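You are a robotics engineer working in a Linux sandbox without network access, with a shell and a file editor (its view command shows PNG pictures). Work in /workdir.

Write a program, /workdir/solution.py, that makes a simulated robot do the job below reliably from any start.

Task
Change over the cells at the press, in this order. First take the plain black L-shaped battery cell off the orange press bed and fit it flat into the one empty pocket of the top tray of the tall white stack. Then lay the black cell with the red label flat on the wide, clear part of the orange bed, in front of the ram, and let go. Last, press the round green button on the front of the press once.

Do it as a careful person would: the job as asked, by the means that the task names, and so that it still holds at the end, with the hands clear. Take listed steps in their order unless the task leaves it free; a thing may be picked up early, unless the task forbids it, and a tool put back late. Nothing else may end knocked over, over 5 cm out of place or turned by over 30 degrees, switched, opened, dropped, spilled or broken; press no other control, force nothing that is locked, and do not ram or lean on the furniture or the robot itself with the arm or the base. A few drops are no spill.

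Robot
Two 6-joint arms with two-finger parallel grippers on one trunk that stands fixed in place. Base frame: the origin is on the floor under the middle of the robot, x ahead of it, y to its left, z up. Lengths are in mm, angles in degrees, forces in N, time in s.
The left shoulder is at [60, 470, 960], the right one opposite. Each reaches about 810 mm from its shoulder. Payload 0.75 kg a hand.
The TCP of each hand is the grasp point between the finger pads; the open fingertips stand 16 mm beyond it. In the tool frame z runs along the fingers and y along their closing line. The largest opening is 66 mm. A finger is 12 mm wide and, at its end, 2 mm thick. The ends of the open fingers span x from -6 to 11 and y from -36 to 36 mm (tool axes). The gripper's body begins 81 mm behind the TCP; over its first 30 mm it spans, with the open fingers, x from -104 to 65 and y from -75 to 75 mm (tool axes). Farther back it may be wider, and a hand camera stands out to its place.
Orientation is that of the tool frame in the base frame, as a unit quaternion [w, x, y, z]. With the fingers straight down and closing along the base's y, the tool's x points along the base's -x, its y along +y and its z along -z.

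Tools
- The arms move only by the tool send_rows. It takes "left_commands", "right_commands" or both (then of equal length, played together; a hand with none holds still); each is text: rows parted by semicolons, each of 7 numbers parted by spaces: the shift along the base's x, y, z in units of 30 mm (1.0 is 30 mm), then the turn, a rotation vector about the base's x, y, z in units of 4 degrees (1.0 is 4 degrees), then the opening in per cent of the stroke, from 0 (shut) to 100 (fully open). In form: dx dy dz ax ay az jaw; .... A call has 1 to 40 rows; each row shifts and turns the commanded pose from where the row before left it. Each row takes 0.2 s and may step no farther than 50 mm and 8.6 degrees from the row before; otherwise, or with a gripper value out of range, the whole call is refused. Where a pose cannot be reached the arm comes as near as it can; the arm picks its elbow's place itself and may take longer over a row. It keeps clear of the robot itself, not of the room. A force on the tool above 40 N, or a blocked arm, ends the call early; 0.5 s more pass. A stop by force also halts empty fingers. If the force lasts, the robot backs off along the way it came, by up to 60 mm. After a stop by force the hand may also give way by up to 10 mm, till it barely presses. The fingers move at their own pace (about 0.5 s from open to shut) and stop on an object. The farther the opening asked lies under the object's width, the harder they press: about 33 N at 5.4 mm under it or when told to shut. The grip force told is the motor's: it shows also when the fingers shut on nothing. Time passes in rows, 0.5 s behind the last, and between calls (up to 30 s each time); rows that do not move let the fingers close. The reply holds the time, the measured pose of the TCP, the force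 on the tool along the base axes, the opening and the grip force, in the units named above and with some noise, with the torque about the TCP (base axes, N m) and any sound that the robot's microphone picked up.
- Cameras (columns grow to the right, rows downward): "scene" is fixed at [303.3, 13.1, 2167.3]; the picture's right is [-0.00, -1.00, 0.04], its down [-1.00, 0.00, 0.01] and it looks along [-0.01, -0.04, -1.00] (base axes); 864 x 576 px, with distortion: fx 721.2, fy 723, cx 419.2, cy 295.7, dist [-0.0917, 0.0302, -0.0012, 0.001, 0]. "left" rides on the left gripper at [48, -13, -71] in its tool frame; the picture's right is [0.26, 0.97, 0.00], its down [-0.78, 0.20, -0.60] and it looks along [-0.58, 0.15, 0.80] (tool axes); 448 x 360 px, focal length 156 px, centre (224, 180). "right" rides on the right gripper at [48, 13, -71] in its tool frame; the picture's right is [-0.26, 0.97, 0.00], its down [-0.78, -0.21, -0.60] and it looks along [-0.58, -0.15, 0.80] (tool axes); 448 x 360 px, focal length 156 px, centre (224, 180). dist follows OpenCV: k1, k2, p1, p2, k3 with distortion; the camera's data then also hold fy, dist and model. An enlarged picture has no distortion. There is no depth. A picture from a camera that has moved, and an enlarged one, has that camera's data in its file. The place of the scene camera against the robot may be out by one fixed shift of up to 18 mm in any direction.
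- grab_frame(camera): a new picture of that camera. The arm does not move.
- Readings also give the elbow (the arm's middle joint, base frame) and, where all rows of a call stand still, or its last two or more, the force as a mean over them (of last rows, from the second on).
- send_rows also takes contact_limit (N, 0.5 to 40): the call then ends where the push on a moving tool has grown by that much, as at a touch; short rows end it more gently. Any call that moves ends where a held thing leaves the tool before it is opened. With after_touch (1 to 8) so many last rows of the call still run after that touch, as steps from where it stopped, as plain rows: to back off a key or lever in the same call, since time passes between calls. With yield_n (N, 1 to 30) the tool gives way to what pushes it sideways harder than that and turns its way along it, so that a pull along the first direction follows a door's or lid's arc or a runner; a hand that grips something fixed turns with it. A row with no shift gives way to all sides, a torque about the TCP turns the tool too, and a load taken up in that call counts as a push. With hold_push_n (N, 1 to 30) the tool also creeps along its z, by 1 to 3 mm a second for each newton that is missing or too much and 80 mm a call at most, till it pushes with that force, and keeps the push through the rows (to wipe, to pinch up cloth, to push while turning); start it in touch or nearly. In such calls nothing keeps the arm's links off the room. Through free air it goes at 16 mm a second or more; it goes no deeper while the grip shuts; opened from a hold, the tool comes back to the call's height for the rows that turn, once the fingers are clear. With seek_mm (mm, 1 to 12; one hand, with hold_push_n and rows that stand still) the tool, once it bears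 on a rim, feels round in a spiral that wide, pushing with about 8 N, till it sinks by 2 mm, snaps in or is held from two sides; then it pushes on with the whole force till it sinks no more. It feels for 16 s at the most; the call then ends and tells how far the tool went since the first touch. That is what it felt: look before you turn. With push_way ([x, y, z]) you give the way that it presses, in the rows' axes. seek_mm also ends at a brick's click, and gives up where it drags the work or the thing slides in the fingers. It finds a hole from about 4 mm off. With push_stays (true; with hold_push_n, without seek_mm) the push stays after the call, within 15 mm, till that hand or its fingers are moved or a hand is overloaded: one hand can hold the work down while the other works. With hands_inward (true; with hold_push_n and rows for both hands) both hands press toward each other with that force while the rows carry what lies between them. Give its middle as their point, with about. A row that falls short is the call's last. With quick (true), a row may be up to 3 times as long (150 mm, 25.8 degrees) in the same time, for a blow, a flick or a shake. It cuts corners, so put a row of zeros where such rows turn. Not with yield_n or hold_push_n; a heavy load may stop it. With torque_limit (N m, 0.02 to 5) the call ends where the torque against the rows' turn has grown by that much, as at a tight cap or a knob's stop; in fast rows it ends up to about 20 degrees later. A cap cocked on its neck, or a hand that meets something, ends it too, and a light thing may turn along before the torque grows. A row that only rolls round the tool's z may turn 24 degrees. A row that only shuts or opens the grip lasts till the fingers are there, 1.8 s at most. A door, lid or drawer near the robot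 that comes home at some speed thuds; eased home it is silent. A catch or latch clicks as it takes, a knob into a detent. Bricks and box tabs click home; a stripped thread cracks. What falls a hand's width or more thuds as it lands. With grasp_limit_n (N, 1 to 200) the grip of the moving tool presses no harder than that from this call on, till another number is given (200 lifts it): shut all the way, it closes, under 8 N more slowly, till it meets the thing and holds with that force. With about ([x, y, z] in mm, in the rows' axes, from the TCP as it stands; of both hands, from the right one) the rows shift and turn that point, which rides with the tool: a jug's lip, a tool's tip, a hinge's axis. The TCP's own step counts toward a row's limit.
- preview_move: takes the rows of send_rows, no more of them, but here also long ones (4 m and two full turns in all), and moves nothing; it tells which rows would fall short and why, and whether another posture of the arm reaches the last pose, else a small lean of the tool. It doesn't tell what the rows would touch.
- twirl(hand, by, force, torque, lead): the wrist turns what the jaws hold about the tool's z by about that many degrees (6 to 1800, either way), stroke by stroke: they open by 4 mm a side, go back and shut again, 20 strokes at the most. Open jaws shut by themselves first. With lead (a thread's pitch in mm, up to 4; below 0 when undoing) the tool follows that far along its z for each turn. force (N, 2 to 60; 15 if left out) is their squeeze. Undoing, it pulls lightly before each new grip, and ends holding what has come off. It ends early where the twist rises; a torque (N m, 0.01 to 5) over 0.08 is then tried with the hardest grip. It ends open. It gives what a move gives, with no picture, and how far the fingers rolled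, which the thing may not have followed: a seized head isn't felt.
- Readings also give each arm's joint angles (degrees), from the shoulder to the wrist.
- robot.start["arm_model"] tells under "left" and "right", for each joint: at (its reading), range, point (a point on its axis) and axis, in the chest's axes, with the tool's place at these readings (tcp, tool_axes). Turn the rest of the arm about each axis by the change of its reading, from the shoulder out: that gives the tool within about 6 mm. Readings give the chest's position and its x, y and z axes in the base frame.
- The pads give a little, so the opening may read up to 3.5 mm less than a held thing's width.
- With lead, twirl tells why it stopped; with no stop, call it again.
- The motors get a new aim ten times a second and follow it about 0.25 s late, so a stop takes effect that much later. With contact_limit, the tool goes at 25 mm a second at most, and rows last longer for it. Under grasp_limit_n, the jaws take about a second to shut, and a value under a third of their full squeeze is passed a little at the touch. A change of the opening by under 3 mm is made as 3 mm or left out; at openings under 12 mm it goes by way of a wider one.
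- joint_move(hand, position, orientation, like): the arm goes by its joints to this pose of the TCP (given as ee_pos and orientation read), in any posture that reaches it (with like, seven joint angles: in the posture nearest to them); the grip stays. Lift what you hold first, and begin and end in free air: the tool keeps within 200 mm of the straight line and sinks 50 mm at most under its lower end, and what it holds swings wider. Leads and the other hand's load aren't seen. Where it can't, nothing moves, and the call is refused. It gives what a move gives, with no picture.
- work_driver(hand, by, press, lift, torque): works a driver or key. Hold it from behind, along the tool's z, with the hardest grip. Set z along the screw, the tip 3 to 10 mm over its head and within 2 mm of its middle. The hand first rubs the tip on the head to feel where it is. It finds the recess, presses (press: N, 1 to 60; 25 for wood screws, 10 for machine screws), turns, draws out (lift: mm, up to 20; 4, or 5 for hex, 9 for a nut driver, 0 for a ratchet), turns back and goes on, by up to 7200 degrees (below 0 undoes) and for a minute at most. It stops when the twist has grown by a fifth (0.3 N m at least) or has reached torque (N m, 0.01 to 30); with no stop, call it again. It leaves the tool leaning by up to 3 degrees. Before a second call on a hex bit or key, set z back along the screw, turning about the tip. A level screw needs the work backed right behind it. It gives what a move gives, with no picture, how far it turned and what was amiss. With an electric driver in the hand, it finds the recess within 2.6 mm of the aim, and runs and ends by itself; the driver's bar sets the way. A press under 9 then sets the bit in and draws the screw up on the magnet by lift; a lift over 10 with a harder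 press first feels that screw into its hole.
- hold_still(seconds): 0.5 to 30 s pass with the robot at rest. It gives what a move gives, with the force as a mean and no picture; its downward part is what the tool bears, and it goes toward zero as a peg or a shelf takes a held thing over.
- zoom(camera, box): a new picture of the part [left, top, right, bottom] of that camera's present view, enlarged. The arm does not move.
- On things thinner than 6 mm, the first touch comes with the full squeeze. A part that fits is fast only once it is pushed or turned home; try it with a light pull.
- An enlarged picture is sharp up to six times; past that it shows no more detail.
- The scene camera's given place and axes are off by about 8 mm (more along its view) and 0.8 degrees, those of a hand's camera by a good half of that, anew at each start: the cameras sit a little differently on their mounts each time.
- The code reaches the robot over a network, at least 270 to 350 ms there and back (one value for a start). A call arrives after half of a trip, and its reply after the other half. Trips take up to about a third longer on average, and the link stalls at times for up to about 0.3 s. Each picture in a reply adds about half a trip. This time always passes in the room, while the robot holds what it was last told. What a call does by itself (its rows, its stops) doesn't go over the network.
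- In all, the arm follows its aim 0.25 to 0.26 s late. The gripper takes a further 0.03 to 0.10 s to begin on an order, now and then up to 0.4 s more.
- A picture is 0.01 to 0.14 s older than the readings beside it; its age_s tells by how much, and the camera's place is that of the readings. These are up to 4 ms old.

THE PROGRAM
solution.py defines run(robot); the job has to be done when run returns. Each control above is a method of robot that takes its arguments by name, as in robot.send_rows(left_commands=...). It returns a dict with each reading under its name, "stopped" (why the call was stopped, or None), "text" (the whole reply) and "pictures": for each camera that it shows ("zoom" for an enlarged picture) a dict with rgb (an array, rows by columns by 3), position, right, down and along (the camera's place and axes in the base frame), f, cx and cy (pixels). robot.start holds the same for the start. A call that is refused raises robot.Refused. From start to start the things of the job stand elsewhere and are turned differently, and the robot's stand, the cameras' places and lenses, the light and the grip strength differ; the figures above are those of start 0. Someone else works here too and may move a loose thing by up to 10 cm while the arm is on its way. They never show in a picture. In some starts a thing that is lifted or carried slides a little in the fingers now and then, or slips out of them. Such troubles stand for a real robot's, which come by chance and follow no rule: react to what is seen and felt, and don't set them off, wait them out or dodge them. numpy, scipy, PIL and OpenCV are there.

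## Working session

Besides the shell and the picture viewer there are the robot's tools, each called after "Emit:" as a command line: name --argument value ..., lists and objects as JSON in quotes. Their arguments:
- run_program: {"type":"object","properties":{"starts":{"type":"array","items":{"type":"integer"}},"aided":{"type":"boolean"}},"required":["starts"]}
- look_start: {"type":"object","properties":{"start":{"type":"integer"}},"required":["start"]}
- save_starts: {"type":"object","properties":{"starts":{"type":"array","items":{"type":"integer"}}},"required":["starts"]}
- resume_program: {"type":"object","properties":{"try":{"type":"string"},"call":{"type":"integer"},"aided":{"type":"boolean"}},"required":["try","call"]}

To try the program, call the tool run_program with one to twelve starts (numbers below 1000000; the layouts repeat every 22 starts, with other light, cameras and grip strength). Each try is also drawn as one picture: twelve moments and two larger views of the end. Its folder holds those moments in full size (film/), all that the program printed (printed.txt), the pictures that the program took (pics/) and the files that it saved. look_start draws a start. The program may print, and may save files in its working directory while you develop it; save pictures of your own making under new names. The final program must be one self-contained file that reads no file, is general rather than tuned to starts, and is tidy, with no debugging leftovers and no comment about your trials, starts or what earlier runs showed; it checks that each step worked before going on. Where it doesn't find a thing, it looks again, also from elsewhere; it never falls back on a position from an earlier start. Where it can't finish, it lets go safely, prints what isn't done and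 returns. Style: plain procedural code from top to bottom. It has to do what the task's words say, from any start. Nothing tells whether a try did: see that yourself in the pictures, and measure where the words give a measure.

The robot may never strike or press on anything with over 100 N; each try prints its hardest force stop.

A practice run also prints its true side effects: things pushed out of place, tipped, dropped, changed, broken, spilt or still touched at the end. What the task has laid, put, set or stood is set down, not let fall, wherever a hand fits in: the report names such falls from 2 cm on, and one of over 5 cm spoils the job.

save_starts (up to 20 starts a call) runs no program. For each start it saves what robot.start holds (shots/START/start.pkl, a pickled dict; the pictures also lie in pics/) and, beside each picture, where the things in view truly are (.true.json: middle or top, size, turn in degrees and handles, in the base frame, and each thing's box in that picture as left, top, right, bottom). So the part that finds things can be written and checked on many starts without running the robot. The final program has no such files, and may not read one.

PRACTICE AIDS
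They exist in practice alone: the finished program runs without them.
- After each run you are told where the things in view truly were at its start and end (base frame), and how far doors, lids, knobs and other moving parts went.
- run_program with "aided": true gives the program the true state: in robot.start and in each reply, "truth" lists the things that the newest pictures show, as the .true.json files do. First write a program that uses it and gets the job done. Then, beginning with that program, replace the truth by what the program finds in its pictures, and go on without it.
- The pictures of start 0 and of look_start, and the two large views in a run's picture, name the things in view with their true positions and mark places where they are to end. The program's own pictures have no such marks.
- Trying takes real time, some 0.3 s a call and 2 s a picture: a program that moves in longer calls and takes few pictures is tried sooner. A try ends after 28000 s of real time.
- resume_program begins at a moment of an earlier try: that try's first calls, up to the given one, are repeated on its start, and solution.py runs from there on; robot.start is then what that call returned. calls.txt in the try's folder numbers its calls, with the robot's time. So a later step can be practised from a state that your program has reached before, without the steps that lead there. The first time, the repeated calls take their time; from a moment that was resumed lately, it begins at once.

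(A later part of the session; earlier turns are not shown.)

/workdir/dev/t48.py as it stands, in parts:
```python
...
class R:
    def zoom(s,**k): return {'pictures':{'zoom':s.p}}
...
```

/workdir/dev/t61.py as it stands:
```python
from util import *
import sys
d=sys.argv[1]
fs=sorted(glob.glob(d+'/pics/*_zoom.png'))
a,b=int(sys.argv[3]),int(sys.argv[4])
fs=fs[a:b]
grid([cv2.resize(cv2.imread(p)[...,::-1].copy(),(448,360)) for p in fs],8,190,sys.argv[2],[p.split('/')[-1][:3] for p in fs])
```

View /workdir/v/a.png

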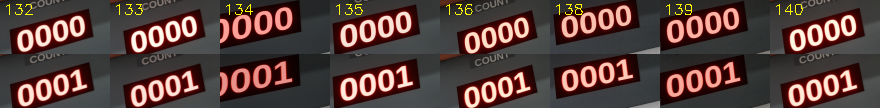

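```bash
cd /workdir; sed -n '20,32p' runs/082_start137/calls.txt | tr '\n' ';'; echo; sed -n '18,30p' runs/082_start141/calls.txt | tr '\n' ';'; ls runs/082_start137/film; python3 dev/t61.py runs/082_start137 v/a.png 4 12; python3 dev/t61.py runs/082_start141 v/b.png 4 12; python3 - <<'E'
import cv2,numpy as np
cv2.imwrite('/workdir/v/a.png',np.vstack([cv2.imread('/workdir/v/a.png'),cv2.imread('/workdir/v/b.png')]))
E
```

```text
20 55.3 s zoom;21 57.5 s send_rows;22 57.9 s zoom;23 60.2 s send_rows;24 61.8 s send_rows;25 64.1 s send_rows;26 67.4 s send_rows;27 69.4 s send_rows;28 71.7 s send_rows;29 73.4 s send_rows;30 81.7 s send_rows;31 82.1 s zoom;32 83.8 s zoom;
18 51.8 s zoom;19 54.1 s send_rows;20 54.5 s zoom;21 56.9 s send_rows;22 58.6 s send_rows;23 60.8 s send_rows;24 63.9 s send_rows;25 65.6 s send_rows;26 67.9 s send_rows;27 69.6 s send_rows;28 76.7 s send_rows;29 77.1 s zoom;30 79.0 s zoom;00_0s.png
01_6s.png
02_19s.png
03_24s.png
04_31s.png
05_47s.png
06_52s.png
07_64s.png
08_69s.png
09_82s.png
10_107s.png
11_109s.png
```

View /workdir/v/a.png

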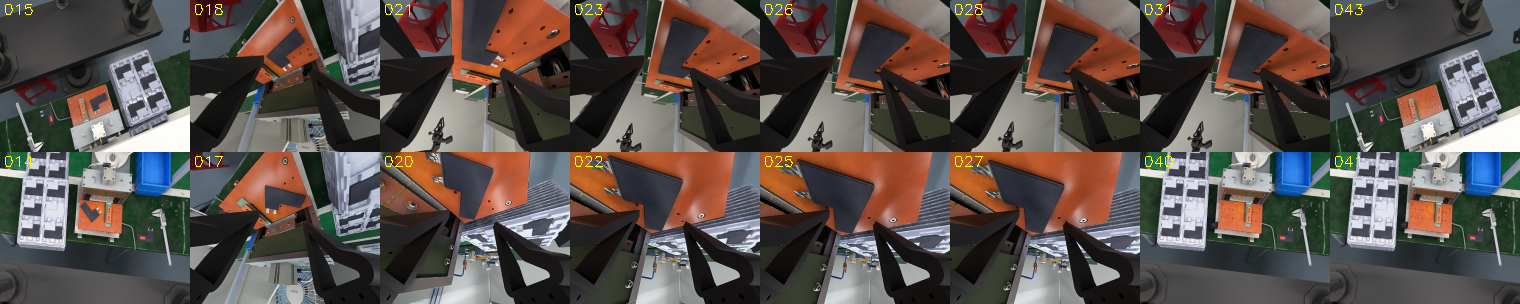

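```bash
cd /workdir; cat > solution.py <<'E'
def run(robot):
    print('\n'.join(l for l in robot.start['text'].split('\n') if not l.startswith(('right', 'chest'))))
    p = robot.zoom(camera='left', box=[0, 0, 448, 360])
    print([{k: v for k, v in t.items() if k != 'box'} for t in p.get('truth', []) if 'battery' in str(t)][:1])
E
```

```text
(no output)
```

Emit:
resume_program --try "082_start137" --call 25 --aided true

```text
start 137: the program ran to its end; ended at 65 s after 1 calls; force stops 0; side effects: cell work is still touched; picture: runs/083_start137/film.png
truly, at the start (base frame, mm): battery cell middle [431.0, 56.0, 877.0], turned -85.0 degrees; top tray middle right pocket top [429.0, 251.0, 860.0], turned -89.0 degrees; red-flagged battery cell middle [391.0, -263.0, 762.0], turned -179.0 degrees; orange press bed top [425.0, 48.0, 875.0], turned -90.0 degrees; green press button middle [368.0, -60.0, 836.0], slid to -0.0 (shut 0.0, open 3.0); cell tabs middle [368.0, 219.0, 863.0], turned to 12.7 degrees (shut 0.0, open 20.0); battery cell middle [330.0, 249.0, 862.0], turned -89.0 degrees; press power switch middle [348.0, -70.0, 789.0], turned to 22.0 degrees (shut -22.0, open 22.0); cell tabs middle [471.0, 29.0, 878.0], turned to 18.0 degrees (shut 0.0, open 20.0); press ram middle [529.0, 0.0, 931.0], slid to 0.0 (shut 0.0, open 10.0); cell tabs middle [364.0, 343.0, 863.0], turned to 17.4 degrees (shut 0.0, open 20.0); cell tray middle [426.0, 313.0, 861.0], turned -89.0 degrees; battery cell middle [327.0, 373.0, 862.0], turned -88.0 degrees; cell tray middle [426.0, 313.0, 852.0], turned -89.0 degrees; cell tray middle [426.0, 313.0, 842.0], turned -89.0 degrees; battery cell middle [527.0, 253.0, 862.0], turned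 -89.0 degrees
truly, at the end (base frame, mm): battery cell middle [395.0, 61.0, 912.0], turned -82.0 degrees; top tray middle right pocket top [429.0, 251.0, 860.0], turned -89.0 degrees; red-flagged battery cell middle [391.0, -263.0, 762.0], turned -179.0 degrees; orange press bed top [425.0, 48.0, 875.0], turned -90.0 degrees; green press button middle [368.0, -60.0, 836.0], slid to -0.0 (shut 0.0, open 3.0); cell tabs middle [436.0, 36.0, 914.0], turned to 17.1 degrees (shut 0.0, open 20.0); press ram middle [529.0, 0.0, 931.0], slid to 0.0 (shut 0.0, open 10.0); cell tabs middle [368.0, 219.0, 863.0], turned to 12.7 degrees (shut 0.0, open 20.0); press power switch middle [348.0, -70.0, 789.0], turned to 22.0 degrees (shut -22.0, open 22.0); battery cell middle [330.0, 249.0, 862.0], turned -89.0 degrees; battery cell middle [527.0, 253.0, 862.0], turned -89.0 degrees; cell tabs middle [565.0, 224.0, 863.0], turned to 16.5 degrees (shut 0.0, open 20.0); cell tray middle [426.0, 313.0, 861.0], turned -89.0 degrees; cell tray middle [426.0, 313.0, 852.0], turned -89.0 degrees; cell tray middle [426.0, 313.0, 842.0], turned -89.0 degrees; cell tray middle [426.0, 313.0, 833.0], turned -89.0 degrees
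truly, parts that move: green press button slides from 0 (shut) to 3 (open) mm: -0 at the start, -0 to -0 on the way, -0 at the end; cell tabs turns from 0 (shut) to 20 (open) degrees: 12.7 at the start, 12.7 to 12.7 on the way, 12.7 at the end; press power switch turns from -22 (shut) to 22 (open) degrees: 22 at the start, 22 to 22 on the way, 22 at the end; cell tabs turns from 0 (shut) to 20 (open) degrees: 18 at the start, 18 to 18 on the way, 18 at the end; press ram slides from 0 (shut) to 10 (open) mm: 0 at the start, 0 to 0 on the way, 0 at the end; cell tabs turns from 0 (shut) to 20 (open) degrees: 17.4 at the start, 17.4 to 17.4 on the way, 17.4 at the end; cell tabs turns from 0 (shut) to 20 (open) degrees: 17.4 at the start, 17.4 to 17.4 on the way, 17.4 at the end; cell tabs turns from 0 (shut) to 20 (open) degrees: 16.5 at the start, 16.5 to 16.5 on the way, 16.5 at the end
clock: 64.1
left_ee_pos: [382.6, 65.4, 930.2]
left_orientation: [0.195, 0.644, 0.721, -0.166]
left_contact_force: [1.1, -1.4, -8.6]
left_mean force: [0.53, -1.01, -9.89]
left_moment: [-0.26, -0.21, 0.14]
left_grip_width: 35.0
left_gripper_force: 32.9
left_joint angles: [44.8, 20.2, 0.0, 92.8, 24.8, 45.5, -53.0]
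left_elbow: [172.9, 358.0, 1221.0]
left joints allow a turn about the tool's z of: [120.0, -220.0]
[{'name': 'battery cell', 'centre': [395.0, 61.0, 912.0], 'size': [98.0, 61.0, 4.0], 'yaw': -82.0, 'tilt': 0, 'foot_top_z': [909.0, 914.0]}]
```

Emit:
resume_program --try "082_start137" --call 26 --aided true

```text
start 137: the program ran to its end; ended at 68 s after 1 calls; force stops 0; side effects: cell work on the floor; picture: runs/084_start137/film.png
truly, at the start (base frame, mm): battery cell middle [431.0, 56.0, 877.0], turned -85.0 degrees; top tray middle right pocket top [429.0, 251.0, 860.0], turned -89.0 degrees; red-flagged battery cell middle [391.0, -263.0, 762.0], turned -179.0 degrees; orange press bed top [425.0, 48.0, 875.0], turned -90.0 degrees; green press button middle [368.0, -60.0, 836.0], slid to -0.0 (shut 0.0, open 3.0); cell tabs middle [368.0, 219.0, 863.0], turned to 12.7 degrees (shut 0.0, open 20.0); battery cell middle [330.0, 249.0, 862.0], turned -89.0 degrees; press power switch middle [348.0, -70.0, 789.0], turned to 22.0 degrees (shut -22.0, open 22.0); cell tabs middle [471.0, 29.0, 878.0], turned to 18.0 degrees (shut 0.0, open 20.0); press ram middle [529.0, 0.0, 931.0], slid to 0.0 (shut 0.0, open 10.0); cell tabs middle [364.0, 343.0, 863.0], turned to 17.4 degrees (shut 0.0, open 20.0); cell tray middle [426.0, 313.0, 861.0], turned -89.0 degrees; battery cell middle [327.0, 373.0, 862.0], turned -88.0 degrees; cell tray middle [426.0, 313.0, 852.0], turned -89.0 degrees; cell tray middle [426.0, 313.0, 842.0], turned -89.0 degrees; battery cell middle [527.0, 253.0, 862.0], turned -89.0 degrees
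truly, at the end (base frame, mm): battery cell middle [309.0, 374.0, 2.0], turned 53.0 degrees; top tray middle right pocket top [429.0, 251.0, 860.0], turned -89.0 degrees; red-flagged battery cell middle [391.0, -263.0, 762.0], turned -179.0 degrees; orange press bed top [425.0, 48.0, 875.0], turned -90.0 degrees; cell tabs middle [368.0, 219.0, 863.0], turned to 12.7 degrees (shut 0.0, open 20.0); cell tray middle [426.0, 313.0, 861.0], turned -89.0 degrees; battery cell middle [330.0, 249.0, 862.0], turned -89.0 degrees; cell tray middle [426.0, 313.0, 852.0], turned -89.0 degrees; cell tray middle [426.0, 313.0, 842.0], turned -89.0 degrees; cell tray middle [426.0, 313.0, 833.0], turned -89.0 degrees; battery cell middle [527.0, 254.0, 862.0], turned -89.0 degrees; cell tray middle [426.0, 313.0, 823.0], turned -89.0 degrees; cell tray middle [426.0, 313.0, 814.0], turned -89.0 degrees; battery cell middle [425.0, 375.0, 862.0], turned -88.0 degrees; cell tray middle [426.0, 313.0, 804.0], turned -89.0 degrees; cell tray middle [426.0, 313.0, 795.0], turned -89.0 degrees
truly, parts that move: green press button slides from 0 (shut) to 3 (open) mm: -0 at the start, -0 to -0 on the way, -0 at the end; cell tabs turns from 0 (shut) to 20 (open) degrees: 12.7 at the start, 12.7 to 12.7 on the way, 12.7 at the end; press power switch turns from -22 (shut) to 22 (open) degrees: 22 at the start, 22 to 22 on the way, 22 at the end; cell tabs turns from 0 (shut) to 20 (open) degrees: 18 at the start, 18 to 18 on the way, 18 at the end; press ram slides from 0 (shut) to 10 (open) mm: 0 at the start, 0 to 0 on the way, 0 at the end; cell tabs turns from 0 (shut) to 20 (open) degrees: 17.4 at the start, 17.4 to 17.4 on the way, 17.4 at the end; cell tabs turns from 0 (shut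) to 20 (open) degrees: 17.1 at the start, 17.1 to 17.1 on the way, 17.1 at the end; cell tabs turns from 0 (shut) to 20 (open) degrees: 16.5 at the start, 16.5 to 16.5 on the way, 16.5 at the end
clock: 67.5
left_ee_pos: [410.6, 238.9, 938.2]
left_orientation: [0.199, 0.642, 0.72, -0.172]
left_contact_force: [-1.2, 0.7, -0.6]
left_moment: [-0.07, -0.19, 0.12]
left_grip_width: 0.0
left_gripper_force: 24.7
left_joint angles: [21.2, 7.1, 0.0, 110.7, 34.4, 51.8, -81.5]
left_elbow: [150.0, 435.0, 1250.0]
left joints allow a turn about the tool's z of: [90.0, -250.0]
heard: thud, thud
stopped in row 9 (left hand): the held thing left the tool; the commanded pose is now the measured one
[{'name': 'battery cell', 'centre': [309.0, 374.0, 2.0], 'size': [98.0, 61.0, 4.0], 'yaw': 53.0, 'tilt': 0, 'foot_top_z': [0.0, 4.0]}]
```

```bash
cd /workdir; cp dev/final_081.py solution.py; python3 - <<'E'
import cv2,glob,numpy as np
ims=[cv2.resize(cv2.imread(sorted(glob.glob(f'/workdir/runs/{r}*/pics/*zoom.png'))[-1]),(448,360)) for r in ('083','084')]
cv2.imwrite('/workdir/v/a.png',np.hstack(ims))
E
```

```text
(no output)
```

View /workdir/v/a.png

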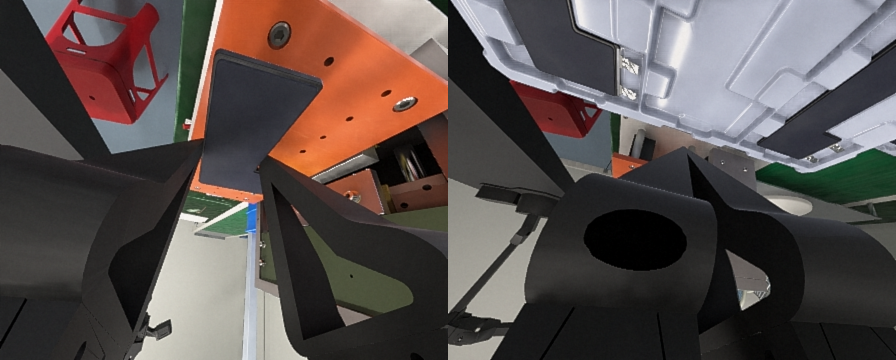

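```bash
cd /workdir; cmp solution.py dev/final_081.py && echo same; wc -l solution.py; ls runs | tail -5
```

```text
same
1056 solution.py
082_start139
082_start140
082_start141
083_start137
084_start137
```

```bash
cd /workdir; sed -n 1,420p solution.py
```

```text
"""Cell changeover at the press.

The left hand moves the plain cell from the press bed into the empty tray pocket, the right
hand lays the red-label cell on the bed and then presses the green button once.

The scene camera finds the things roughly. The arms' readings are some degrees off, so each
hand then measures its own place by fitting known outlines in its camera's pictures.
Poses are 4 x 4 matrices; lengths are in mm and angles in degrees.
"""
import cv2
import numpy as np
from numpy.linalg import inv, norm
from scipy.optimize import least_squares
from scipy.spatial.transform import Rotation

# Heights of the surfaces that a cell can lie on, and the area in which things are sought.
LEVEL = {"bed": 875.0, "tray": 860.0, "bench": 760.0}
WORK_MIDDLE = [420.0, 0.0]
WORK_REACH = 520.0

# A cell, seen from above in its own frame: x along the long arm, the tabs toward +y.
CELL = np.array([[10.4, 28.7], [10.4, 5.6], [-49, 5.6], [-49, -30.5], [49, -30.5], [49, 28.7]])
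CELL_RIMS = (1.9, 3.5)
CELL_HULL = np.array([[x, y, z] for x, y in [(-49, -31), (49, -31), (49, 44), (11, 44), (-49, 6)]
                      for z in (0, 5)])
LABEL = np.array([[x, y, 4] for x in range(-28, -1, 2) for y in range(-19, -6, 2)])
BARE_FACE = LABEL + [42, 0, 0]
SHORT_ARM = LABEL + [45, 30, 0]
GRIP_POINT = np.array([0.0, -12.5, 1.5])
GRIP_WIDTH = 36.0

# The tray's pockets about its middle, turned like the cells in them.
POCKETS = np.array([[x, y, 0.0] for x in (-62, 62) for y in (-99, 0, 99)])
STACK_BOX = ([-132, -165, -100], [132, 165, 7])

# The press, in a frame on the middle of its bed's top, x toward the ram.
BED = np.array([[-68, -117], [68, -117], [68, 117], [-68, 117], [-68, -117]])
BED_THICK = 10.0
CLEAR_SPOT = np.array([0.0, 48.0, 0.0])
CLEAR_REACH = 62.0
PRESS_BOXES = [([74, -123, -115], [170, 123, 131]), ([96, -30, 131], [170, 60, 190]),
               ([-46, -57, 0], [68, -19, 15]), ([-68, -117, -65], [74, 117, 0]),
               ([-77, -130, -115], [74, 130, -63])]

# The green button on the press. In its own frame x points up and z out of its face;
# the stroke counter is given in that frame, and so is the lean of the hand that presses it.
BUTTON = np.array([-61.0, -60.0, -39.0])
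BUTTON_RADIUS = 10.9
COUNTER = ([-14, 72, -6], [14, 134, -6])
BUTTON_LEAN = -28

# The hand, in its tool frame. Finger points are for the +y finger with the jaws shut.
STROKE = 66.0
TIP = np.array([3.0, 0.0, 16.0])
TIP_HALF_WIDTH = 4.9
FINGER_EDGES = [([8.2, 2.8, 14.5], [12.3, 11.8, -6], [1, 1, 0], 14),
                ([5.9, 0, 16], [0.1, 0, 16], [0, -1, 1], 8),
                ([-2.6, 0.15, 14], [-12.7, 2.95, -14], [-1, -1, 0], 14)]
FINGER_HULL = np.array([[7.9, 0, 16], [7.9, 2.1, 16], [-1.9, 0, 16], [-1.9, 2.1, 16], [16, 0, -27],
                        [18, 34, -32], [-18, 0, -27], [-18, 30, -27], [22, 36, -62], [22, 0, -62],
                        [-24, 0, -62], [-24, 36, -62]])
HAND_BOXES = [([-24, -75, -100], [24, 75, -81]), ([-104, -23, -128], [-60, 23, -83]),
              ([38, -27, -95], [66, 27, -68]), ([-22, -69, -81], [22, 69, -30]),
              ([-35, -35, -200], [35, 35, -100])]
HAND_POINTS = np.array([[x, y, z] for a, b in HAND_BOXES for x in np.linspace(a[0], b[0], 3)
                        for y in np.linspace(a[1], b[1], 7) for z in np.linspace(a[2], b[2], 3)])
OPEN_FINGERS = np.vstack([(FINGER_HULL + [0, STROKE / 2, 0]) * [1, side, 1] for side in (-1, 1)])

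# The arm: which of the seven readings are joints, how far each joint's command has to lead
# it before it moves, and the least bend of the elbow at which the arm still steers well,
# with the distance from shoulder to wrist at that bend.
JOINTS = [0, 1, 3, 4, 5, 6]
FRICTION_LEAD = np.array([0.17, 1.05, 0.42, 0.1, 0.18, 0.1])
LEAST_ELBOW = 36.0
ARM_LENGTH = 591.0
EASING = (0.45, 0.75, 0.92, 1.0)

# The longest shift of one row: in free air, and onto the button.
FULL_PACE = 48.0
PRESS_PACE = 1.5

# How high over a surface the hand travels, and how far before the button it lines up.
HOVER = 35.0
STANDOFF = 18.0


# ---------------------------------------------------------------- poses

def pose(shift=(0, 0, 0), turn=(0, 0, 0)):
    """The pose with this position and this rotation vector."""
    result = np.eye(4)
    result[:3, :3] = Rotation.from_rotvec(turn, degrees=True).as_matrix()
    result[:3, 3] = shift
    return result


def apply(frame, points):
    return np.asarray(points, float) @ frame[:3, :3].T + frame[:3, 3]


def difference(start, end):
    """The shift and the rotation vector, in base axes, that lead from one pose to another."""
    turn = Rotation.from_matrix(end[:3, :3] @ start[:3, :3].T).as_rotvec(degrees=True)
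    return np.concatenate([end[:3, 3] - start[:3, 3], turn])


def displaced(frame, change):
    """The pose shifted and turned about its own origin, in base axes."""
    result = pose(frame[:3, 3] + change[:3], change[3:])
    result[:3, :3] = result[:3, :3] @ frame[:3, :3]
    return result


def raised(frame, height):
    return pose([0, 0, height]) @ frame


def yawed(frame, angle):
    return displaced(frame, [0, 0, 0, 0, 0, angle])


def heading(frame):
    """How far a pose is turned about the vertical, told by its y axis."""
    return np.degrees(np.arctan2(-frame[0, 1], frame[1, 1]))


def hand_pose(tip, yaw, lean=0.0):
    """Fingers down with their tips at a point. At yaw 0 the camera is on the robot's side;
    a positive lean tips the hand about its closing line toward the camera's side."""
    return pose(tip, [0, 0, yaw]) @ pose(turn=[0, 180 - lean, 0]) @ pose(-TIP)


# ---------------------------------------------------------------- arms

def make_arm(robot, hand, obstacles):
    """All that is known of one arm. 'error' leads from its read pose to its true one, and
    'command' holds the orientation that its motors were last told."""
    start = robot.start
    model = start["arm_model"][hand]
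    chest = np.eye(4)
    chest[:3, :3] = np.transpose(start["chest axes"])
    chest[:3, 3] = start["chest position"]
    axes = np.array(model["axis"])[JOINTS] @ chest[:3, :3].T
    arm = {"robot": robot, "hand": hand, "reply": start, "side": 1 if hand == "left" else -1,
           "axes": axes / norm(axes, axis=1, keepdims=True),
           "pivots": apply(chest, np.array(model["point"])[JOINTS]),
           "zero": np.array(model["at"])[JOINTS], "range": np.array(model["range"])[JOINTS],
           "lead": np.zeros(6), "error": np.zeros(6), "opening": STROKE, "calibrated": False,
           "obstacles": obstacles, "sounds": ""}
    arm["home"] = arm["command"] = read_pose(arm)
    arm["mount"] = inv(arm["home"]) @ camera_pose(start["pictures"][hand])
    return arm


def reading(arm, name):
    return np.array(arm["reply"][f"{arm['hand']}_{name}"], float)


def read_pose(arm):
    result = pose(reading(arm, "ee_pos"))
    result[:3, :3] = Rotation.from_quat(np.roll(reading(arm, "orientation"), -1)).as_matrix()
    return result


def true_pose(arm):
    return displaced(read_pose(arm), arm["error"])


def bearing(arm, point):
    """The direction in which a point lies from the arm's shoulder."""
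    return np.degrees(np.arctan2(point[1] - arm["pivots"][0, 1], point[0] - arm["pivots"][0, 0]))


def forward(arm, angles):
    """The tool's pose at these joint angles, and its change per degree of each joint."""
    turns = Rotation.from_rotvec(arm["axes"] * (angles - arm["zero"])[:, None], degrees=True)
    frame, axes, pivots = np.eye(4), [], []
    for axis, pivot, turn in zip(arm["axes"], arm["pivots"], turns.as_matrix()):
        axes.append(frame[:3, :3] @ axis)
        pivots.append(apply(frame, pivot))
        joint = np.eye(4)
        joint[:3, :3], joint[:3, 3] = turn, pivot - turn @ pivot
        frame = frame @ joint
    frame = frame @ arm["home"]
    sweep = np.radians(np.cross(axes, frame[:3, 3] - pivots))
    return frame, np.hstack([sweep, axes]).T


def solve(arm, goal, angles):
    """Joint angles, near the given ones, that bring the read pose as near the goal as can be."""
    low, high = arm["range"].T + [[3], [-3]]
    low[2], low[5], high[5] = LEAST_ELBOW - 15, -np.inf, np.inf
    for _ in range(15):
        frame, rates = forward(arm, angles)
        change = np.linalg.lstsq(rates, difference(frame, goal), rcond=1e-4)[0]
        last, angles = angles, np.clip(angles + change / max(1, abs(change).max() / 30), low, high)
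        if abs(angles - last).max() < 0.02:
            break
    return angles


def joints(arm):
    return solve(arm, read_pose(arm), reading(arm, "joint angles")[JOINTS])


def posture(arm, goal):
    """The joint angles for a true pose, elbow up and with the wrist's roll within a half turn."""
    goal = displaced(goal, -arm["error"])
    waist = -arm["side"] * bearing(arm, goal[:3, 3])
    angles = solve(arm, goal, np.array([waist, 20, 80, 0, 80, waist + arm["side"] * heading(goal)]))
    angles[5] = (angles[5] + 180) % 360 - 180
    return angles


def within_reach(arm, goal):
    """The pose, drawn toward the shoulder as far as the arm's length demands."""
    wrist = apply(displaced(goal, -arm["error"]) @ inv(arm["home"]), arm["pivots"][4])
    x, y, z = wrist - arm["pivots"][1]
    excess = 1 - np.sqrt(max(ARM_LENGTH ** 2 - z ** 2, 0)) / np.hypot(x, y)
    return pose(max(excess, 0) * np.array([-x, -y, 0])) @ goal


def trace(arm, goals):
    """The joint angles along straight lines through true poses, kept within reach. The hand turns
    about the vertical, so that what it holds stays level, and the way round that the wrist allows."""
    here, path = true_pose(arm), [joints(arm)]
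    for goal in goals:
        end = within_reach(arm, goal)
        swing = posture(arm, end) - path[-1]
        yaw = heading(end) - heading(here)
        yaw += 360 * round((arm["side"] * (swing[5] - swing[0]) - yaw) / 360)
        change = difference(here, yawed(end, -yaw))
        count = int(max(norm(change[:3]) / 25, (norm(change[3:]) + abs(yaw)) / 7)) + 1
        for part in np.arange(1, count + 1) / count:
            point = within_reach(arm, yawed(displaced(here, part * change), part * yaw))
            path.append(solve(arm, displaced(point, -arm["error"]), path[-1]))
        here = end
    return path


def send(arm, steps):
    """Play steps (shift and rotation vector); returns whether they were cut short."""
    rows = []
    for change in steps:
        count = int(max(norm(change[:3]) / FULL_PACE, norm(change[3:]) / 8.4)) + 1
        numbers = [*change[:3] / count / 30, *change[3:] / count / 4, 100 * arm["opening"] / STROKE]
        rows += [" ".join(f"{number:.4f}" for number in numbers)] * count
    for first in range(0, len(rows), 40):
        commands = {arm["hand"] + "_commands": ";".join(rows[first:first + 40])}
        try:
            reply = arm["reply"] = arm["robot"].send_rows(**commands)
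        except arm["robot"].Refused:
            return True
        arm["sounds"] += " ".join(line for line in reply["text"].split("\n") if "heard" in line)
        if reply["stopped"] or "out of reach" in reply["text"]:
            return True
    return False


def move(arm, *goals, touch=False):
    """Go through true poses, leading each joint by its friction; returns whether it was stopped.
    With 'touch' the last pose may lie behind a surface, on which the hand then rests."""
    path, lead = trace(arm, goals), arm["lead"]
    path[-1:] = [path[-2] + part * (path[-1] - path[-2]) for part in EASING]
    aims = [forward(arm, path[0] + lead)[0]]
    for last, angles in zip(path, path[1:]):
        lead = np.clip(lead + 20 * (angles - last), -FRICTION_LEAD, FRICTION_LEAD)
        aims.append(forward(arm, angles + lead)[0])
    sag = difference(aims[0], arm["command"])
    aims = [displaced(aim, sag) for aim in aims]
    stopped = send(arm, [difference(*pair) for pair in zip(aims, aims[1:])] + [np.zeros(6)] * 2)
    reached = joints(arm)
    arm["lead"], arm["command"] = lead + path[-1] - reached, aims[-1]
    if stopped:
        arm["lead"], arm["command"] = np.zeros(6), read_pose(arm)
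    elif not touch:
        stuck = np.clip(arm["lead"], -FRICTION_LEAD, FRICTION_LEAD)
        arm["lead"] = np.where(abs(reached - path[0]) > 0.3, lead, stuck)
    return stopped


def clearance(arm, points):
    """The least distance between points in the room and the obstacles found so far."""
    least = np.inf
    for frame, low, high in arm["obstacles"]:
        local = apply(inv(frame), points)
        gap = np.maximum(low - local, local - high)
        least = min(least, (norm(np.maximum(gap, 0), axis=1) + np.minimum(gap.max(1), 0)).min())
    return least


def above_obstacles(arm, goal):
    """The pose, raised till the hand and its open fingers are well clear of the obstacles."""
    while clearance(arm, apply(goal, np.vstack([HAND_POINTS, OPEN_FINGERS]))) < 25:
        goal = within_reach(arm, raised(goal, 10))
    return goal


def strain(arm, angles):
    """0 for an easy posture; it grows near obstacles and near the limits of the joints."""
    body = apply(displaced(forward(arm, angles)[0], arm["error"]), HAND_POINTS)
    return (max(0, 12 - clearance(arm, body)) ** 2 / 4 + max(0, LEAST_ELBOW + 8 - angles[2]) ** 2 / 8
            + max(0, abs(angles[5]) - 155) ** 2 / 8)


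def travel(arm, goal):
    """Go up, across and down to a pose, turning at the end of the way that has more room."""
    here, best = true_pose(arm), None
    for rise in (0, 40, 80):
        top = max(here[2, 3], goal[2, 3]) + rise
        start, end = raised(here, top - here[2, 3]), raised(goal, top - goal[2, 3])
        for place, turn in ((end, start), (start, end)):
            corner = turn.copy()
            corner[:3, 3] = place[:3, 3]
            goals = [start, corner, end, goal]
            cost = max(strain(arm, angles) for angles in trace(arm, goals)) + rise / 20
            if best is None or cost < best[0]:
                best = cost, goals
        if best[0] < rise / 20 + 2:
            break
    return move(arm, *best[1])


def set_opening(arm, opening):
    arm["opening"] = opening
    send(arm, [np.zeros(6)] * 3)


def holding(arm):
    return arm["opening"] < GRIP_WIDTH and abs(reading(arm, "grip_width") - GRIP_WIDTH + 1.5) < 5


def park(arm):
    """Lift the hand and take it out to its side, clear of the work and of the scene camera's view."""
    here, rest = true_pose(arm), hand_pose([330, 540 * arm["side"], 1060], 0)
    if norm(here[:3, 3] - rest[:3, 3]) > 60:
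        lifted = raised(here, max(0, 1000 - here[2, 3]))
        move(arm, lifted, pose(rest[:3, 3] - lifted[:3, 3]) @ lifted, rest)


# ---------------------------------------------------------------- pictures

def camera_pose(picture):
    result = pose(picture["position"])
    axes = np.transpose([picture["right"], picture["down"], picture["along"]])
    result[:3, :3] = Rotation.from_matrix(axes).as_matrix()
    return result


def pixels(picture, points):
    """Where points, given in the camera's frame, show in the picture."""
    middle = np.array([picture["cx"], picture["cy"]]) - 0.5
    return points[..., :2] / np.maximum(points[..., 2:], 1.0) * picture["f"] + middle


def sample(image, places, outside=None):
    places = np.clip(places, -1e4, 1e4).astype(np.float32)
    border = cv2.BORDER_REPLICATE if outside is None else cv2.BORDER_CONSTANT
    return cv2.remap(image, places[..., 0], places[..., 1], cv2.INTER_LINEAR,
                     borderMode=border, borderValue=outside or 0)


def probe(picture, image, frame, points):
    """What an image of the picture holds at points given in a frame; 0 outside the picture."""
    return sample(image, pixels(picture, apply(inv(picture["eye"]) @ frame, points))[None], 0.0)[0]


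def take(robot, camera, points=None):
    """A picture without distortion, enlarged round points given in the camera's frame.
    Its 'eye' is the camera's pose and its 'clear' marks the pixels that are not hidden."""
    whole = robot.start["pictures"][camera]
    size = np.array(whole["rgb"].shape[1::-1])
    corner, span = np.zeros(2), size
    if points is not None:
        places = np.clip(pixels(whole, points), 0, size)
        low, high = places.min(0), places.max(0)
        span = size * np.clip(((high - low) / size).max(), 0.2, 1)
        corner = np.clip((low + high - span) / 2, 0, size - span)
    box = [int(round(edge)) for edge in (*corner, *(corner + span))]
    picture = dict(robot.zoom(camera=camera, box=box)["pictures"]["zoom"])
    picture["eye"] = camera_pose(picture)
    picture["clear"] = np.ones(picture["rgb"].shape[:2], np.float32)
    return picture


def hide(picture, points, margin):
    """Leave out the part of a picture that a body covers, given by its corners in the room."""
    corners = pixels(picture, apply(inv(picture["eye"]), points)).clip(-2e4, 2e4).astype(np.int32)
    picture["clear"] = picture["clear"].copy()
    hull = cv2.convexHull(corners)
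    cv2.fillConvexPoly(picture["clear"], hull, 0)
    cv2.polylines(picture["clear"], [hull], True, 0, int(2 * picture["f"] * np.radians(margin)) + 1)


def look_down(robot):
    """The scene camera's picture of the work area."""
    area = [[WORK_MIDDLE[0] + x, WORK_MIDDLE[1] + y, LEVEL["bench"]]
            for x in (-WORK_REACH / 2, WORK_REACH / 2) for y in (-WORK_REACH, WORK_REACH)]
    return take(robot, "scene", apply(inv(camera_pose(robot.start["pictures"]["scene"])), area))


def look(arm):
    """A picture of the hand's camera, with the fingers left out."""
    picture, tool = take(arm["robot"], arm["hand"]), true_pose(arm)
    picture["eye"] = tool @ arm["mount"]
    finger = FINGER_HULL + [0, reading(arm, "grip_width") / 2, 0]
    for side in (-1, 1):
        hide(picture, apply(tool, finger * [1, side, 1]), 1.3 if arm["calibrated"] else 4.5)
    return picture


def contrast(picture, ground):
    """An image in which that ground is bright and a black thing on it is dark."""
    red, green, blue = cv2.split(picture["rgb"].astype(np.float32))
    if ground == "bed":
        return red - blue
    if ground in ("bench", "button"):
        return 3 * np.maximum(green - (red + blue) / 2, -12)
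    return 100 * np.log((red + green + blue) / 3 + 10)
```

```bash
cd /workdir; sed -n 420,760p solution.py
```

```text
def unlikeness(picture, cell):
    """An image that is dark where the picture has the colour of this cell, whatever lies round it."""
    rgb = picture["rgb"].astype(np.float32)
    return norm(rgb - np.median(probe(picture, rgb, cell, BARE_FACE), axis=0), axis=2)


def ground_map(picture, ground):
    """+1 where the picture shows that ground's colour, -1 where it shows something else."""
    red, green, blue = cv2.split(cv2.GaussianBlur(picture["rgb"].astype(np.float32), (0, 0), 1))
    white = np.minimum(np.minimum(red, green), blue)
    greenness = (green - np.maximum(red, blue)) / (green + 10)
    shares = {"bed": ((red - blue) / (red + 20) - 0.28) / 0.08,
              "tray": (white / np.percentile(white, 97) - 0.52) / 0.08,
              "bench": (greenness - 0.03) / 0.05, "button": (greenness - 0.3) / 0.08}
    shares["any"] = np.max([shares["bed"], shares["tray"], shares["bench"]], axis=0)
    return np.clip(shares[ground], -1, 1) * picture["clear"]


def search(picture, ground, shapes, place, reach, turn):
    """Match flat shapes in the plane of 'place', within a reach and a turn of it. Each shape
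    is an outline with what is expected inside and round it: the ground (+) or not (-).
    Returns the best pose and its score, which is 1 for a whole and perfect match."""
    grain = 2.0 if reach < 150 else 3.0
    half = int((max(norm(shape[0], axis=1).max() for shape in shapes) + 12) / grain)
    cells = int(reach / grain)
    x, y = np.meshgrid(*[np.arange(-cells - half, cells + half + 1) * grain] * 2)
    places = pixels(picture, apply(inv(picture["eye"]) @ place, np.dstack([x, y, 0 * x])))
    view = sample(ground_map(picture, ground), places, outside=0.0)
    pattern = np.zeros((2 * half + 1,) * 2, np.float32)
    for corners, inside, around in shapes:
        inner = np.zeros(pattern.shape, np.uint8)
        cv2.fillPoly(inner, [np.round((corners / grain + half) * 16).astype(np.int32)], 1, shift=4)
        ring = (cv2.distanceTransform(1 - inner, cv2.DIST_L2, 3) * grain <= 10) & (inner == 0)
        pattern += (inside * (inner / inner.sum()) + around * ring / ring.sum()) / 2 / len(shapes)

    def match(yaw):
        turned = cv2.warpAffine(pattern, cv2.getRotationMatrix2D((half, half), -yaw, 1), pattern.shape)
        scores = cv2.matchTemplate(view, turned, cv2.TM_CCORR)
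        row, column = np.unravel_index(scores.argmax(), scores.shape)
        return float(scores.max()), (column - cells) * grain, (row - cells) * grain, yaw

    rough = max(match(float(yaw)) for yaw in range(-turn, turn + 1, 5))
    score, x, y, yaw = max(match(rough[3] + step) for step in range(-2, 3))
    return place @ pose([x, y, 0], [0, 0, yaw]), score


def outline(shape, low, high, offsets=((0, 0, 0),)):
    """Edge points of slabs: their lower and upper rim, the way along them and the way outward."""
    points, ways = [], []
    for start, end in zip(shape, shape[1:]):
        length = norm(end - start)
        for along in np.arange(3.5, length - 3, 2.5):
            points.append([*(start + (end - start) * along / length), 0])
            ways.append([*(end - start) / length, 0])
    points = np.vstack([np.add(points, offset) for offset in offsets])
    ways = np.tile(ways, (len(offsets), 1))
    return points + [0, 0, low], points + [0, 0, high], ways, np.cross(ways, [0, 0, 1])


def finger_edges(opening):
    points, ways, outward = [], [], []
    for mirror in ([1, -1, 1], [1, 1, 1]):
        for start, end, out, count in FINGER_EDGES:
            points += list((np.linspace(start, end, count) + [0, opening / 2, 0]) * mirror)
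            ways += [np.subtract(end, start) * mirror / norm(np.subtract(end, start))] * count
            outward += [np.multiply(out, mirror)] * count
    return np.array(points), np.array(points), np.array(ways), np.array(outward)


def find_steps(image, places, normals, reach):
    """The strongest rise of the image along each normal: how far off it lies, and its height."""
    offsets = np.arange(-reach - 1.5, reach + 1.6, 0.5)
    lines = places[:, None] + offsets[:, None] * normals[:, None]
    sideways = (normals[:, ::-1] * [1, -1])[:, None]
    profile = np.mean([sample(image, lines + k * sideways) for k in (-2, -1, 0, 1, 2)], axis=0)
    rise = profile[:, 4:] - profile[:, :-4]
    peak = rise[:, 1:-1].argmax(axis=1) + 1
    before, top, after = (rise[np.arange(len(rise)), peak + k] for k in (-1, 0, 1))
    fine = np.clip((before - after) / np.minimum(before - 2 * top + after, -1e-6), -2, 2) / 4
    return offsets[2:-2][peak] + fine, top * (top >= np.maximum(before, after))


def fit(picture, image, edges, guess, doubt):
    """Refine a thing's pose so that its edges lie on rises of the image. 'doubt' tells how far
    the guess may be off along and about the thing's axes. Returns the pose, the share of the
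    visible edge points that agree with it, and their number."""
    low, high, ways, outward = edges
    start, doubt = inv(picture["eye"]) @ guess, np.array(doubt, float)
    change = np.zeros(6)
    for reach in (doubt[:3].max() + 2) * np.array([1, 0.7, 0.45, 0.3, 0.15, 0, 0]):
        frame = start @ pose(change[:3], change[3:])
        facing = np.sum((inv(frame)[:3, 3] - high) * outward, axis=1) > 0
        points = np.where(facing[:, None], low, high)
        places = pixels(picture, apply(frame, points))
        seen = sample(picture["clear"], places[None], outside=0.0)[0] > 0.99
        seen &= apply(frame, points)[:, 2] > 20
        if seen.sum() < 15:
            return guess, 0.0, 0
        points, places = points[seen], places[seen]
        normals = (pixels(picture, apply(frame, points + ways[seen])) - places)[:, ::-1] * [1, -1]
        away = pixels(picture, apply(frame, points + outward[seen])) - places
        normals *= (np.sign(np.sum(normals * away, axis=1)) / norm(normals, axis=1))[:, None]
        scale = picture["f"] / np.median(apply(frame, points)[:, 2])
        span = max(2.5, reach * scale)
        offsets, heights = find_steps(image, places, normals, round(span))
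        strong = heights > max(8, 0.25 * np.percentile(heights, 70))
        found = places + offsets[:, None] * normals
        noise = max(0.35, 0.15 * scale, (span - 2.5) / 4)

        def misses(trial):
            moved = pixels(picture, apply(start @ pose(trial[:3], trial[3:]), points))
            return np.sum((moved - found) * normals, axis=1)

        def cost(trial):
            gaps = misses(trial)[strong] / noise
            return np.concatenate([np.sign(gaps) * np.sqrt(np.log1p(gaps ** 2)) / 2, trial / doubt])

        change = least_squares(cost, change, x_scale=doubt, max_nfev=15).x
    agree = strong & (abs(misses(change)) < max(1.0, 0.5 * scale))
    return guess @ pose(change[:3], change[3:]), agree.mean(), int(agree.sum())


# ---------------------------------------------------------------- finding things

def work_area(ground, yaw=0):
    return pose([*WORK_MIDDLE, LEVEL[ground]], [0, 0, yaw])


def view_pose(arm, point, distance, lean=15):
    """The hand at a distance from a point, pointing at it from the shoulder's side."""
    return within_reach(arm, hand_pose(point, bearing(arm, point), lean) @ pose([0, 0, -distance]))


def survey(arm, find, *details):
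    """Seek a thing with the scene camera and, failing that, with the hand's from above."""
    park(arm)
    for across in (None, None, 300, 0, -150):
        if across is None:
            found = find(look_down(arm["robot"]), *details)
        else:
            move(arm, view_pose(arm, [WORK_MIDDLE[0], across * arm["side"], LEVEL["bed"]], 230))
            found = find(look(arm), *details)
        if found is not None:
            return found
    return None


def find_bed(picture):
    """The press bed as a ground: its name, its pose and what it looks like."""
    shapes = [(BED, 1, -1)]
    found, score = search(picture, "bed", shapes, work_area("bed"), WORK_REACH, 40)
    if score < 0.45:
        return None
    return {"name": "bed", "pose": found, "reach": 170, "slack": 3.0, "shapes": shapes,
            "colour": "any", "edges": outline(BED, -BED_THICK, 0)}


def match_tray(picture, place, reach):
    """The tray with five cells and an empty pocket, as a ground, with the score of the match."""
    trays = []
    for empty, pocket in enumerate(POCKETS):
        filled = np.delete(POCKETS, empty, axis=0)
        shapes = [(CELL + other[:2], -1, 1) for other in filled] + [(CELL + pocket[:2], 2, 0)]
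        found, score = search(picture, "tray", shapes, place, reach, 5)
        trays.append({"name": "tray", "pose": found, "reach": 160, "slack": 1.2, "shapes": shapes,
                      "edges": outline(CELL, *CELL_RIMS, filled), "filled": filled, "pocket": pocket,
                      "score": score})
    return max(trays, key=lambda tray: tray["score"])


def find_tray(picture):
    cell, _ = search(picture, "tray", [(CELL, -1, 1)], work_area("tray"), WORK_REACH, 180)
    tray = match_tray(picture, work_area("tray", heading(cell)), WORK_REACH)
    return tray if tray["score"] > 0.4 else None


def has_label(picture, cell):
    red, green, blue = probe(picture, picture["rgb"].astype(np.float32), cell, LABEL).T
    return np.mean(red > 1.35 * np.maximum(green, blue) + 15) > 0.15


def search_cell(picture, ground, place, reach, turn):
    return search(picture, ground.get("colour", ground["name"]), [(CELL, -1, 1)], place, reach, turn)


def match_cell(picture, ground, labelled):
    """The best match of a loose cell, with or without the label, on a ground.
    A dark strip is no cell: the ground then shows where the short arm should be."""
    picture, bare = dict(picture), ground_map(picture, ground["name"])
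    for pocket in ground.get("filled", []):
        hide(picture, apply(ground["pose"], CELL_HULL + pocket), 0)
    for _ in range(4):
        rough, score = search_cell(picture, ground, ground["pose"], ground["reach"], 180)
        if score < 0.35:
            break
        cell = measure_cell(picture, ground, rough, [6, 6, 6, 4, 4, 4])
        if (cell is not None and has_label(picture, cell) == labelled
                and np.mean(probe(picture, bare, cell, SHORT_ARM) > 0) < 0.2):
            return cell, score
        hide(picture, apply(rough, CELL_HULL), 0)
    return None, 0.0


def find_cell(picture, grounds, labelled):
    """The ground on which the loose cell lies, and its rough pose."""
    matches = [(*match_cell(picture, ground, labelled), ground) for ground in grounds]
    cell, score, ground = max(matches, key=lambda match: match[1])
    return None if cell is None else (ground, cell)


def fix(arm, picture, ground, anew=False):
    """Correct the hand's error by where the bed or the tray shows in its picture. It is sought
    widely if asked for anew, or if it is not where it was expected."""
    if "edges" not in ground:
        return True
    name, edges = ground["name"], ground["edges"]
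    image = contrast(picture, name) * (-1 if name == "bed" else 1)
    fits = []
    for doubt in ([4, 4, 4, 2, 2, 2], [8, 8, 5, 3, 3, 3], [15, 15, 8, 3, 3, 3]):
        fits.append(fit(picture, image, edges, ground["pose"], doubt))
        if fits[-1][1] > 0.7:
            break
    anew = anew or max(share for _, share, _ in fits) < 0.5
    if anew:
        guess, _ = search(picture, name, ground["shapes"], ground["pose"], 70, 10)
        fits += [fit(picture, image, edges, guess @ pose(turn=tilt), [10, 10, 10, 4, 4, 4])
                 for tilt in ([0, 0, 0], [4, 0, 0], [-4, 0, 0], [0, 4, 0], [0, -4, 0])]
    seen, share, count = max(fits, key=lambda result: result[2])
    if share < 0.5 or count < (40 if anew else 25):
        return False
    arm["error"] = difference(read_pose(arm), ground["pose"] @ inv(seen) @ true_pose(arm))
    ground[arm["hand"]] = arm["error"]
    picture["eye"] = true_pose(arm) @ arm["mount"]
    return True


def recall(arm, ground):
    """Take up the hand's error that was last measured over a ground."""
    arm["error"] = ground.get(arm["hand"], arm["error"])


def measure_cell(picture, ground, guess, doubt):
    """The exact pose of a cell that shows against a ground near the guess, or None."""
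    edges = outline(CELL, *CELL_RIMS)
    cell, share, count = fit(picture, contrast(picture, ground["name"]), edges, guess, doubt)
    if share > 0.7 and count > 25:
        return cell
    cell, share, count = fit(picture, unlikeness(picture, guess), edges, guess, doubt)
    return cell if share > 0.7 and count > 25 else None


def calibrate_camera(arm, ground, spot):
    """Find where the camera sits on the hand from its view of the fingers over a bright spot."""
    fits = []
    for distance in (45, 35, 60):
        travel(arm, view_pose(arm, spot, distance) @ pose([distance / 2 + 10, 0, 0]))
        edges = finger_edges(reading(arm, "grip_width"))
        around = [[x, y, z] for x, z in ((22, 16), (-22, -18)) for y in (-55, 55)]
        picture = take(arm["robot"], arm["hand"], apply(inv(arm["mount"]), around))
        picture["eye"] = arm["mount"]
        image = contrast(picture, ground["name"])
        fits += [fit(picture, image, edges, pose([x, y, z]), [5, 5, 5, 0.5, 0.5, 0.5])
                 for x in (-5, 5) for y in (-4, 4) for z in (-5, 5)]
        fingers, share, _ = max(fits, key=lambda result: result[2])
        if share > 0.6:
            break
    if share > 0.4:
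        arm["error"] = ground[arm["hand"]] = difference(read_pose(arm), true_pose(arm) @ fingers)
        arm["mount"], arm["calibrated"] = inv(fingers) @ arm["mount"], True


def visit_bed(arm, bed):
    """Look at the bed from above and measure the hand's place by it."""
    for distance in (130, 170, 100):
        travel(arm, view_pose(arm, apply(bed["pose"], CLEAR_SPOT / 2), distance))
        if fix(arm, look(arm), bed, anew=True):
            return True
    return False


def visit_tray(arm, rough):
    """Look at the tray from above: which pocket is empty, and where the hand is over it."""
    for distance in (200, 240, 160):
        travel(arm, view_pose(arm, rough["pose"][:3, 3], distance, lean=5))
        picture = look(arm)
        tray = match_tray(picture, rough["pose"], 160)
        pitch = [np.ptp(POCKETS[:, 0]), np.ptp(POCKETS[:, 1]) / 2, 1]
        rows = np.round(apply(inv(rough["pose"]), tray["pose"][:3, 3]) / pitch)
        tray["pose"] = rough["pose"] @ pose(rows * pitch)
        if fix(arm, picture, tray, anew=True):
            check = match_tray(picture, tray["pose"], 6)
            if check["score"] > 0.6 and (check["pocket"] == tray["pocket"]).all():
                return tray
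    return None


# ---------------------------------------------------------------- moving a cell

def track_cell(picture, ground, guess):
    """The exact pose of a loose cell that still lies at or near the guess, or None."""
    cell = measure_cell(picture, ground, guess, [4, 4, 3, 2, 2, 2])
    if cell is None:
        rough, _ = search_cell(picture, ground, guess, 22, 10)
        cell = measure_cell(picture, ground, rough, [6, 6, 6, 4, 4, 4])
    return cell


def locate(arm, grounds, labelled, ground, guess):
    """Find the loose cell: at the guess, then near it, then anywhere.
    Returns its ground, its exact pose and the picture that shows it."""
    if guess is not None:
        picture = look(arm)
        cell = track_cell(picture, ground, guess) if fix(arm, picture, ground) else None
        if cell is not None:
            return ground, cell, picture
    for _ in range(3):
        if guess is None:
            ground, guess = survey(arm, find_cell, grounds, labelled) or (None, None)
        if guess is None:
            break
        recall(arm, ground)
        for distance in (110, 150):
            travel(arm, above_obstacles(arm, view_pose(arm, guess[:3, 3], distance)))
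            picture = look(arm)
            if fix(arm, picture, ground, anew=True):
                cell, _ = match_cell(picture, ground, labelled)
                if cell is not None:
                    return ground, cell, picture
        guess = None
    return None, None, None


def fingertips(aside, opening):
    """Where the fingertips come down, in the cell's frame, with the hand this far off the middle."""
    return GRIP_POINT + [[x, aside + side * (opening / 2 + 1), 0] for x in (-5, 0, 5) for side in (-1, 1)]


def obstructed(arm, cell, tips):
    return clearance(arm, apply(raised(cell, 8), tips)) < 2
```

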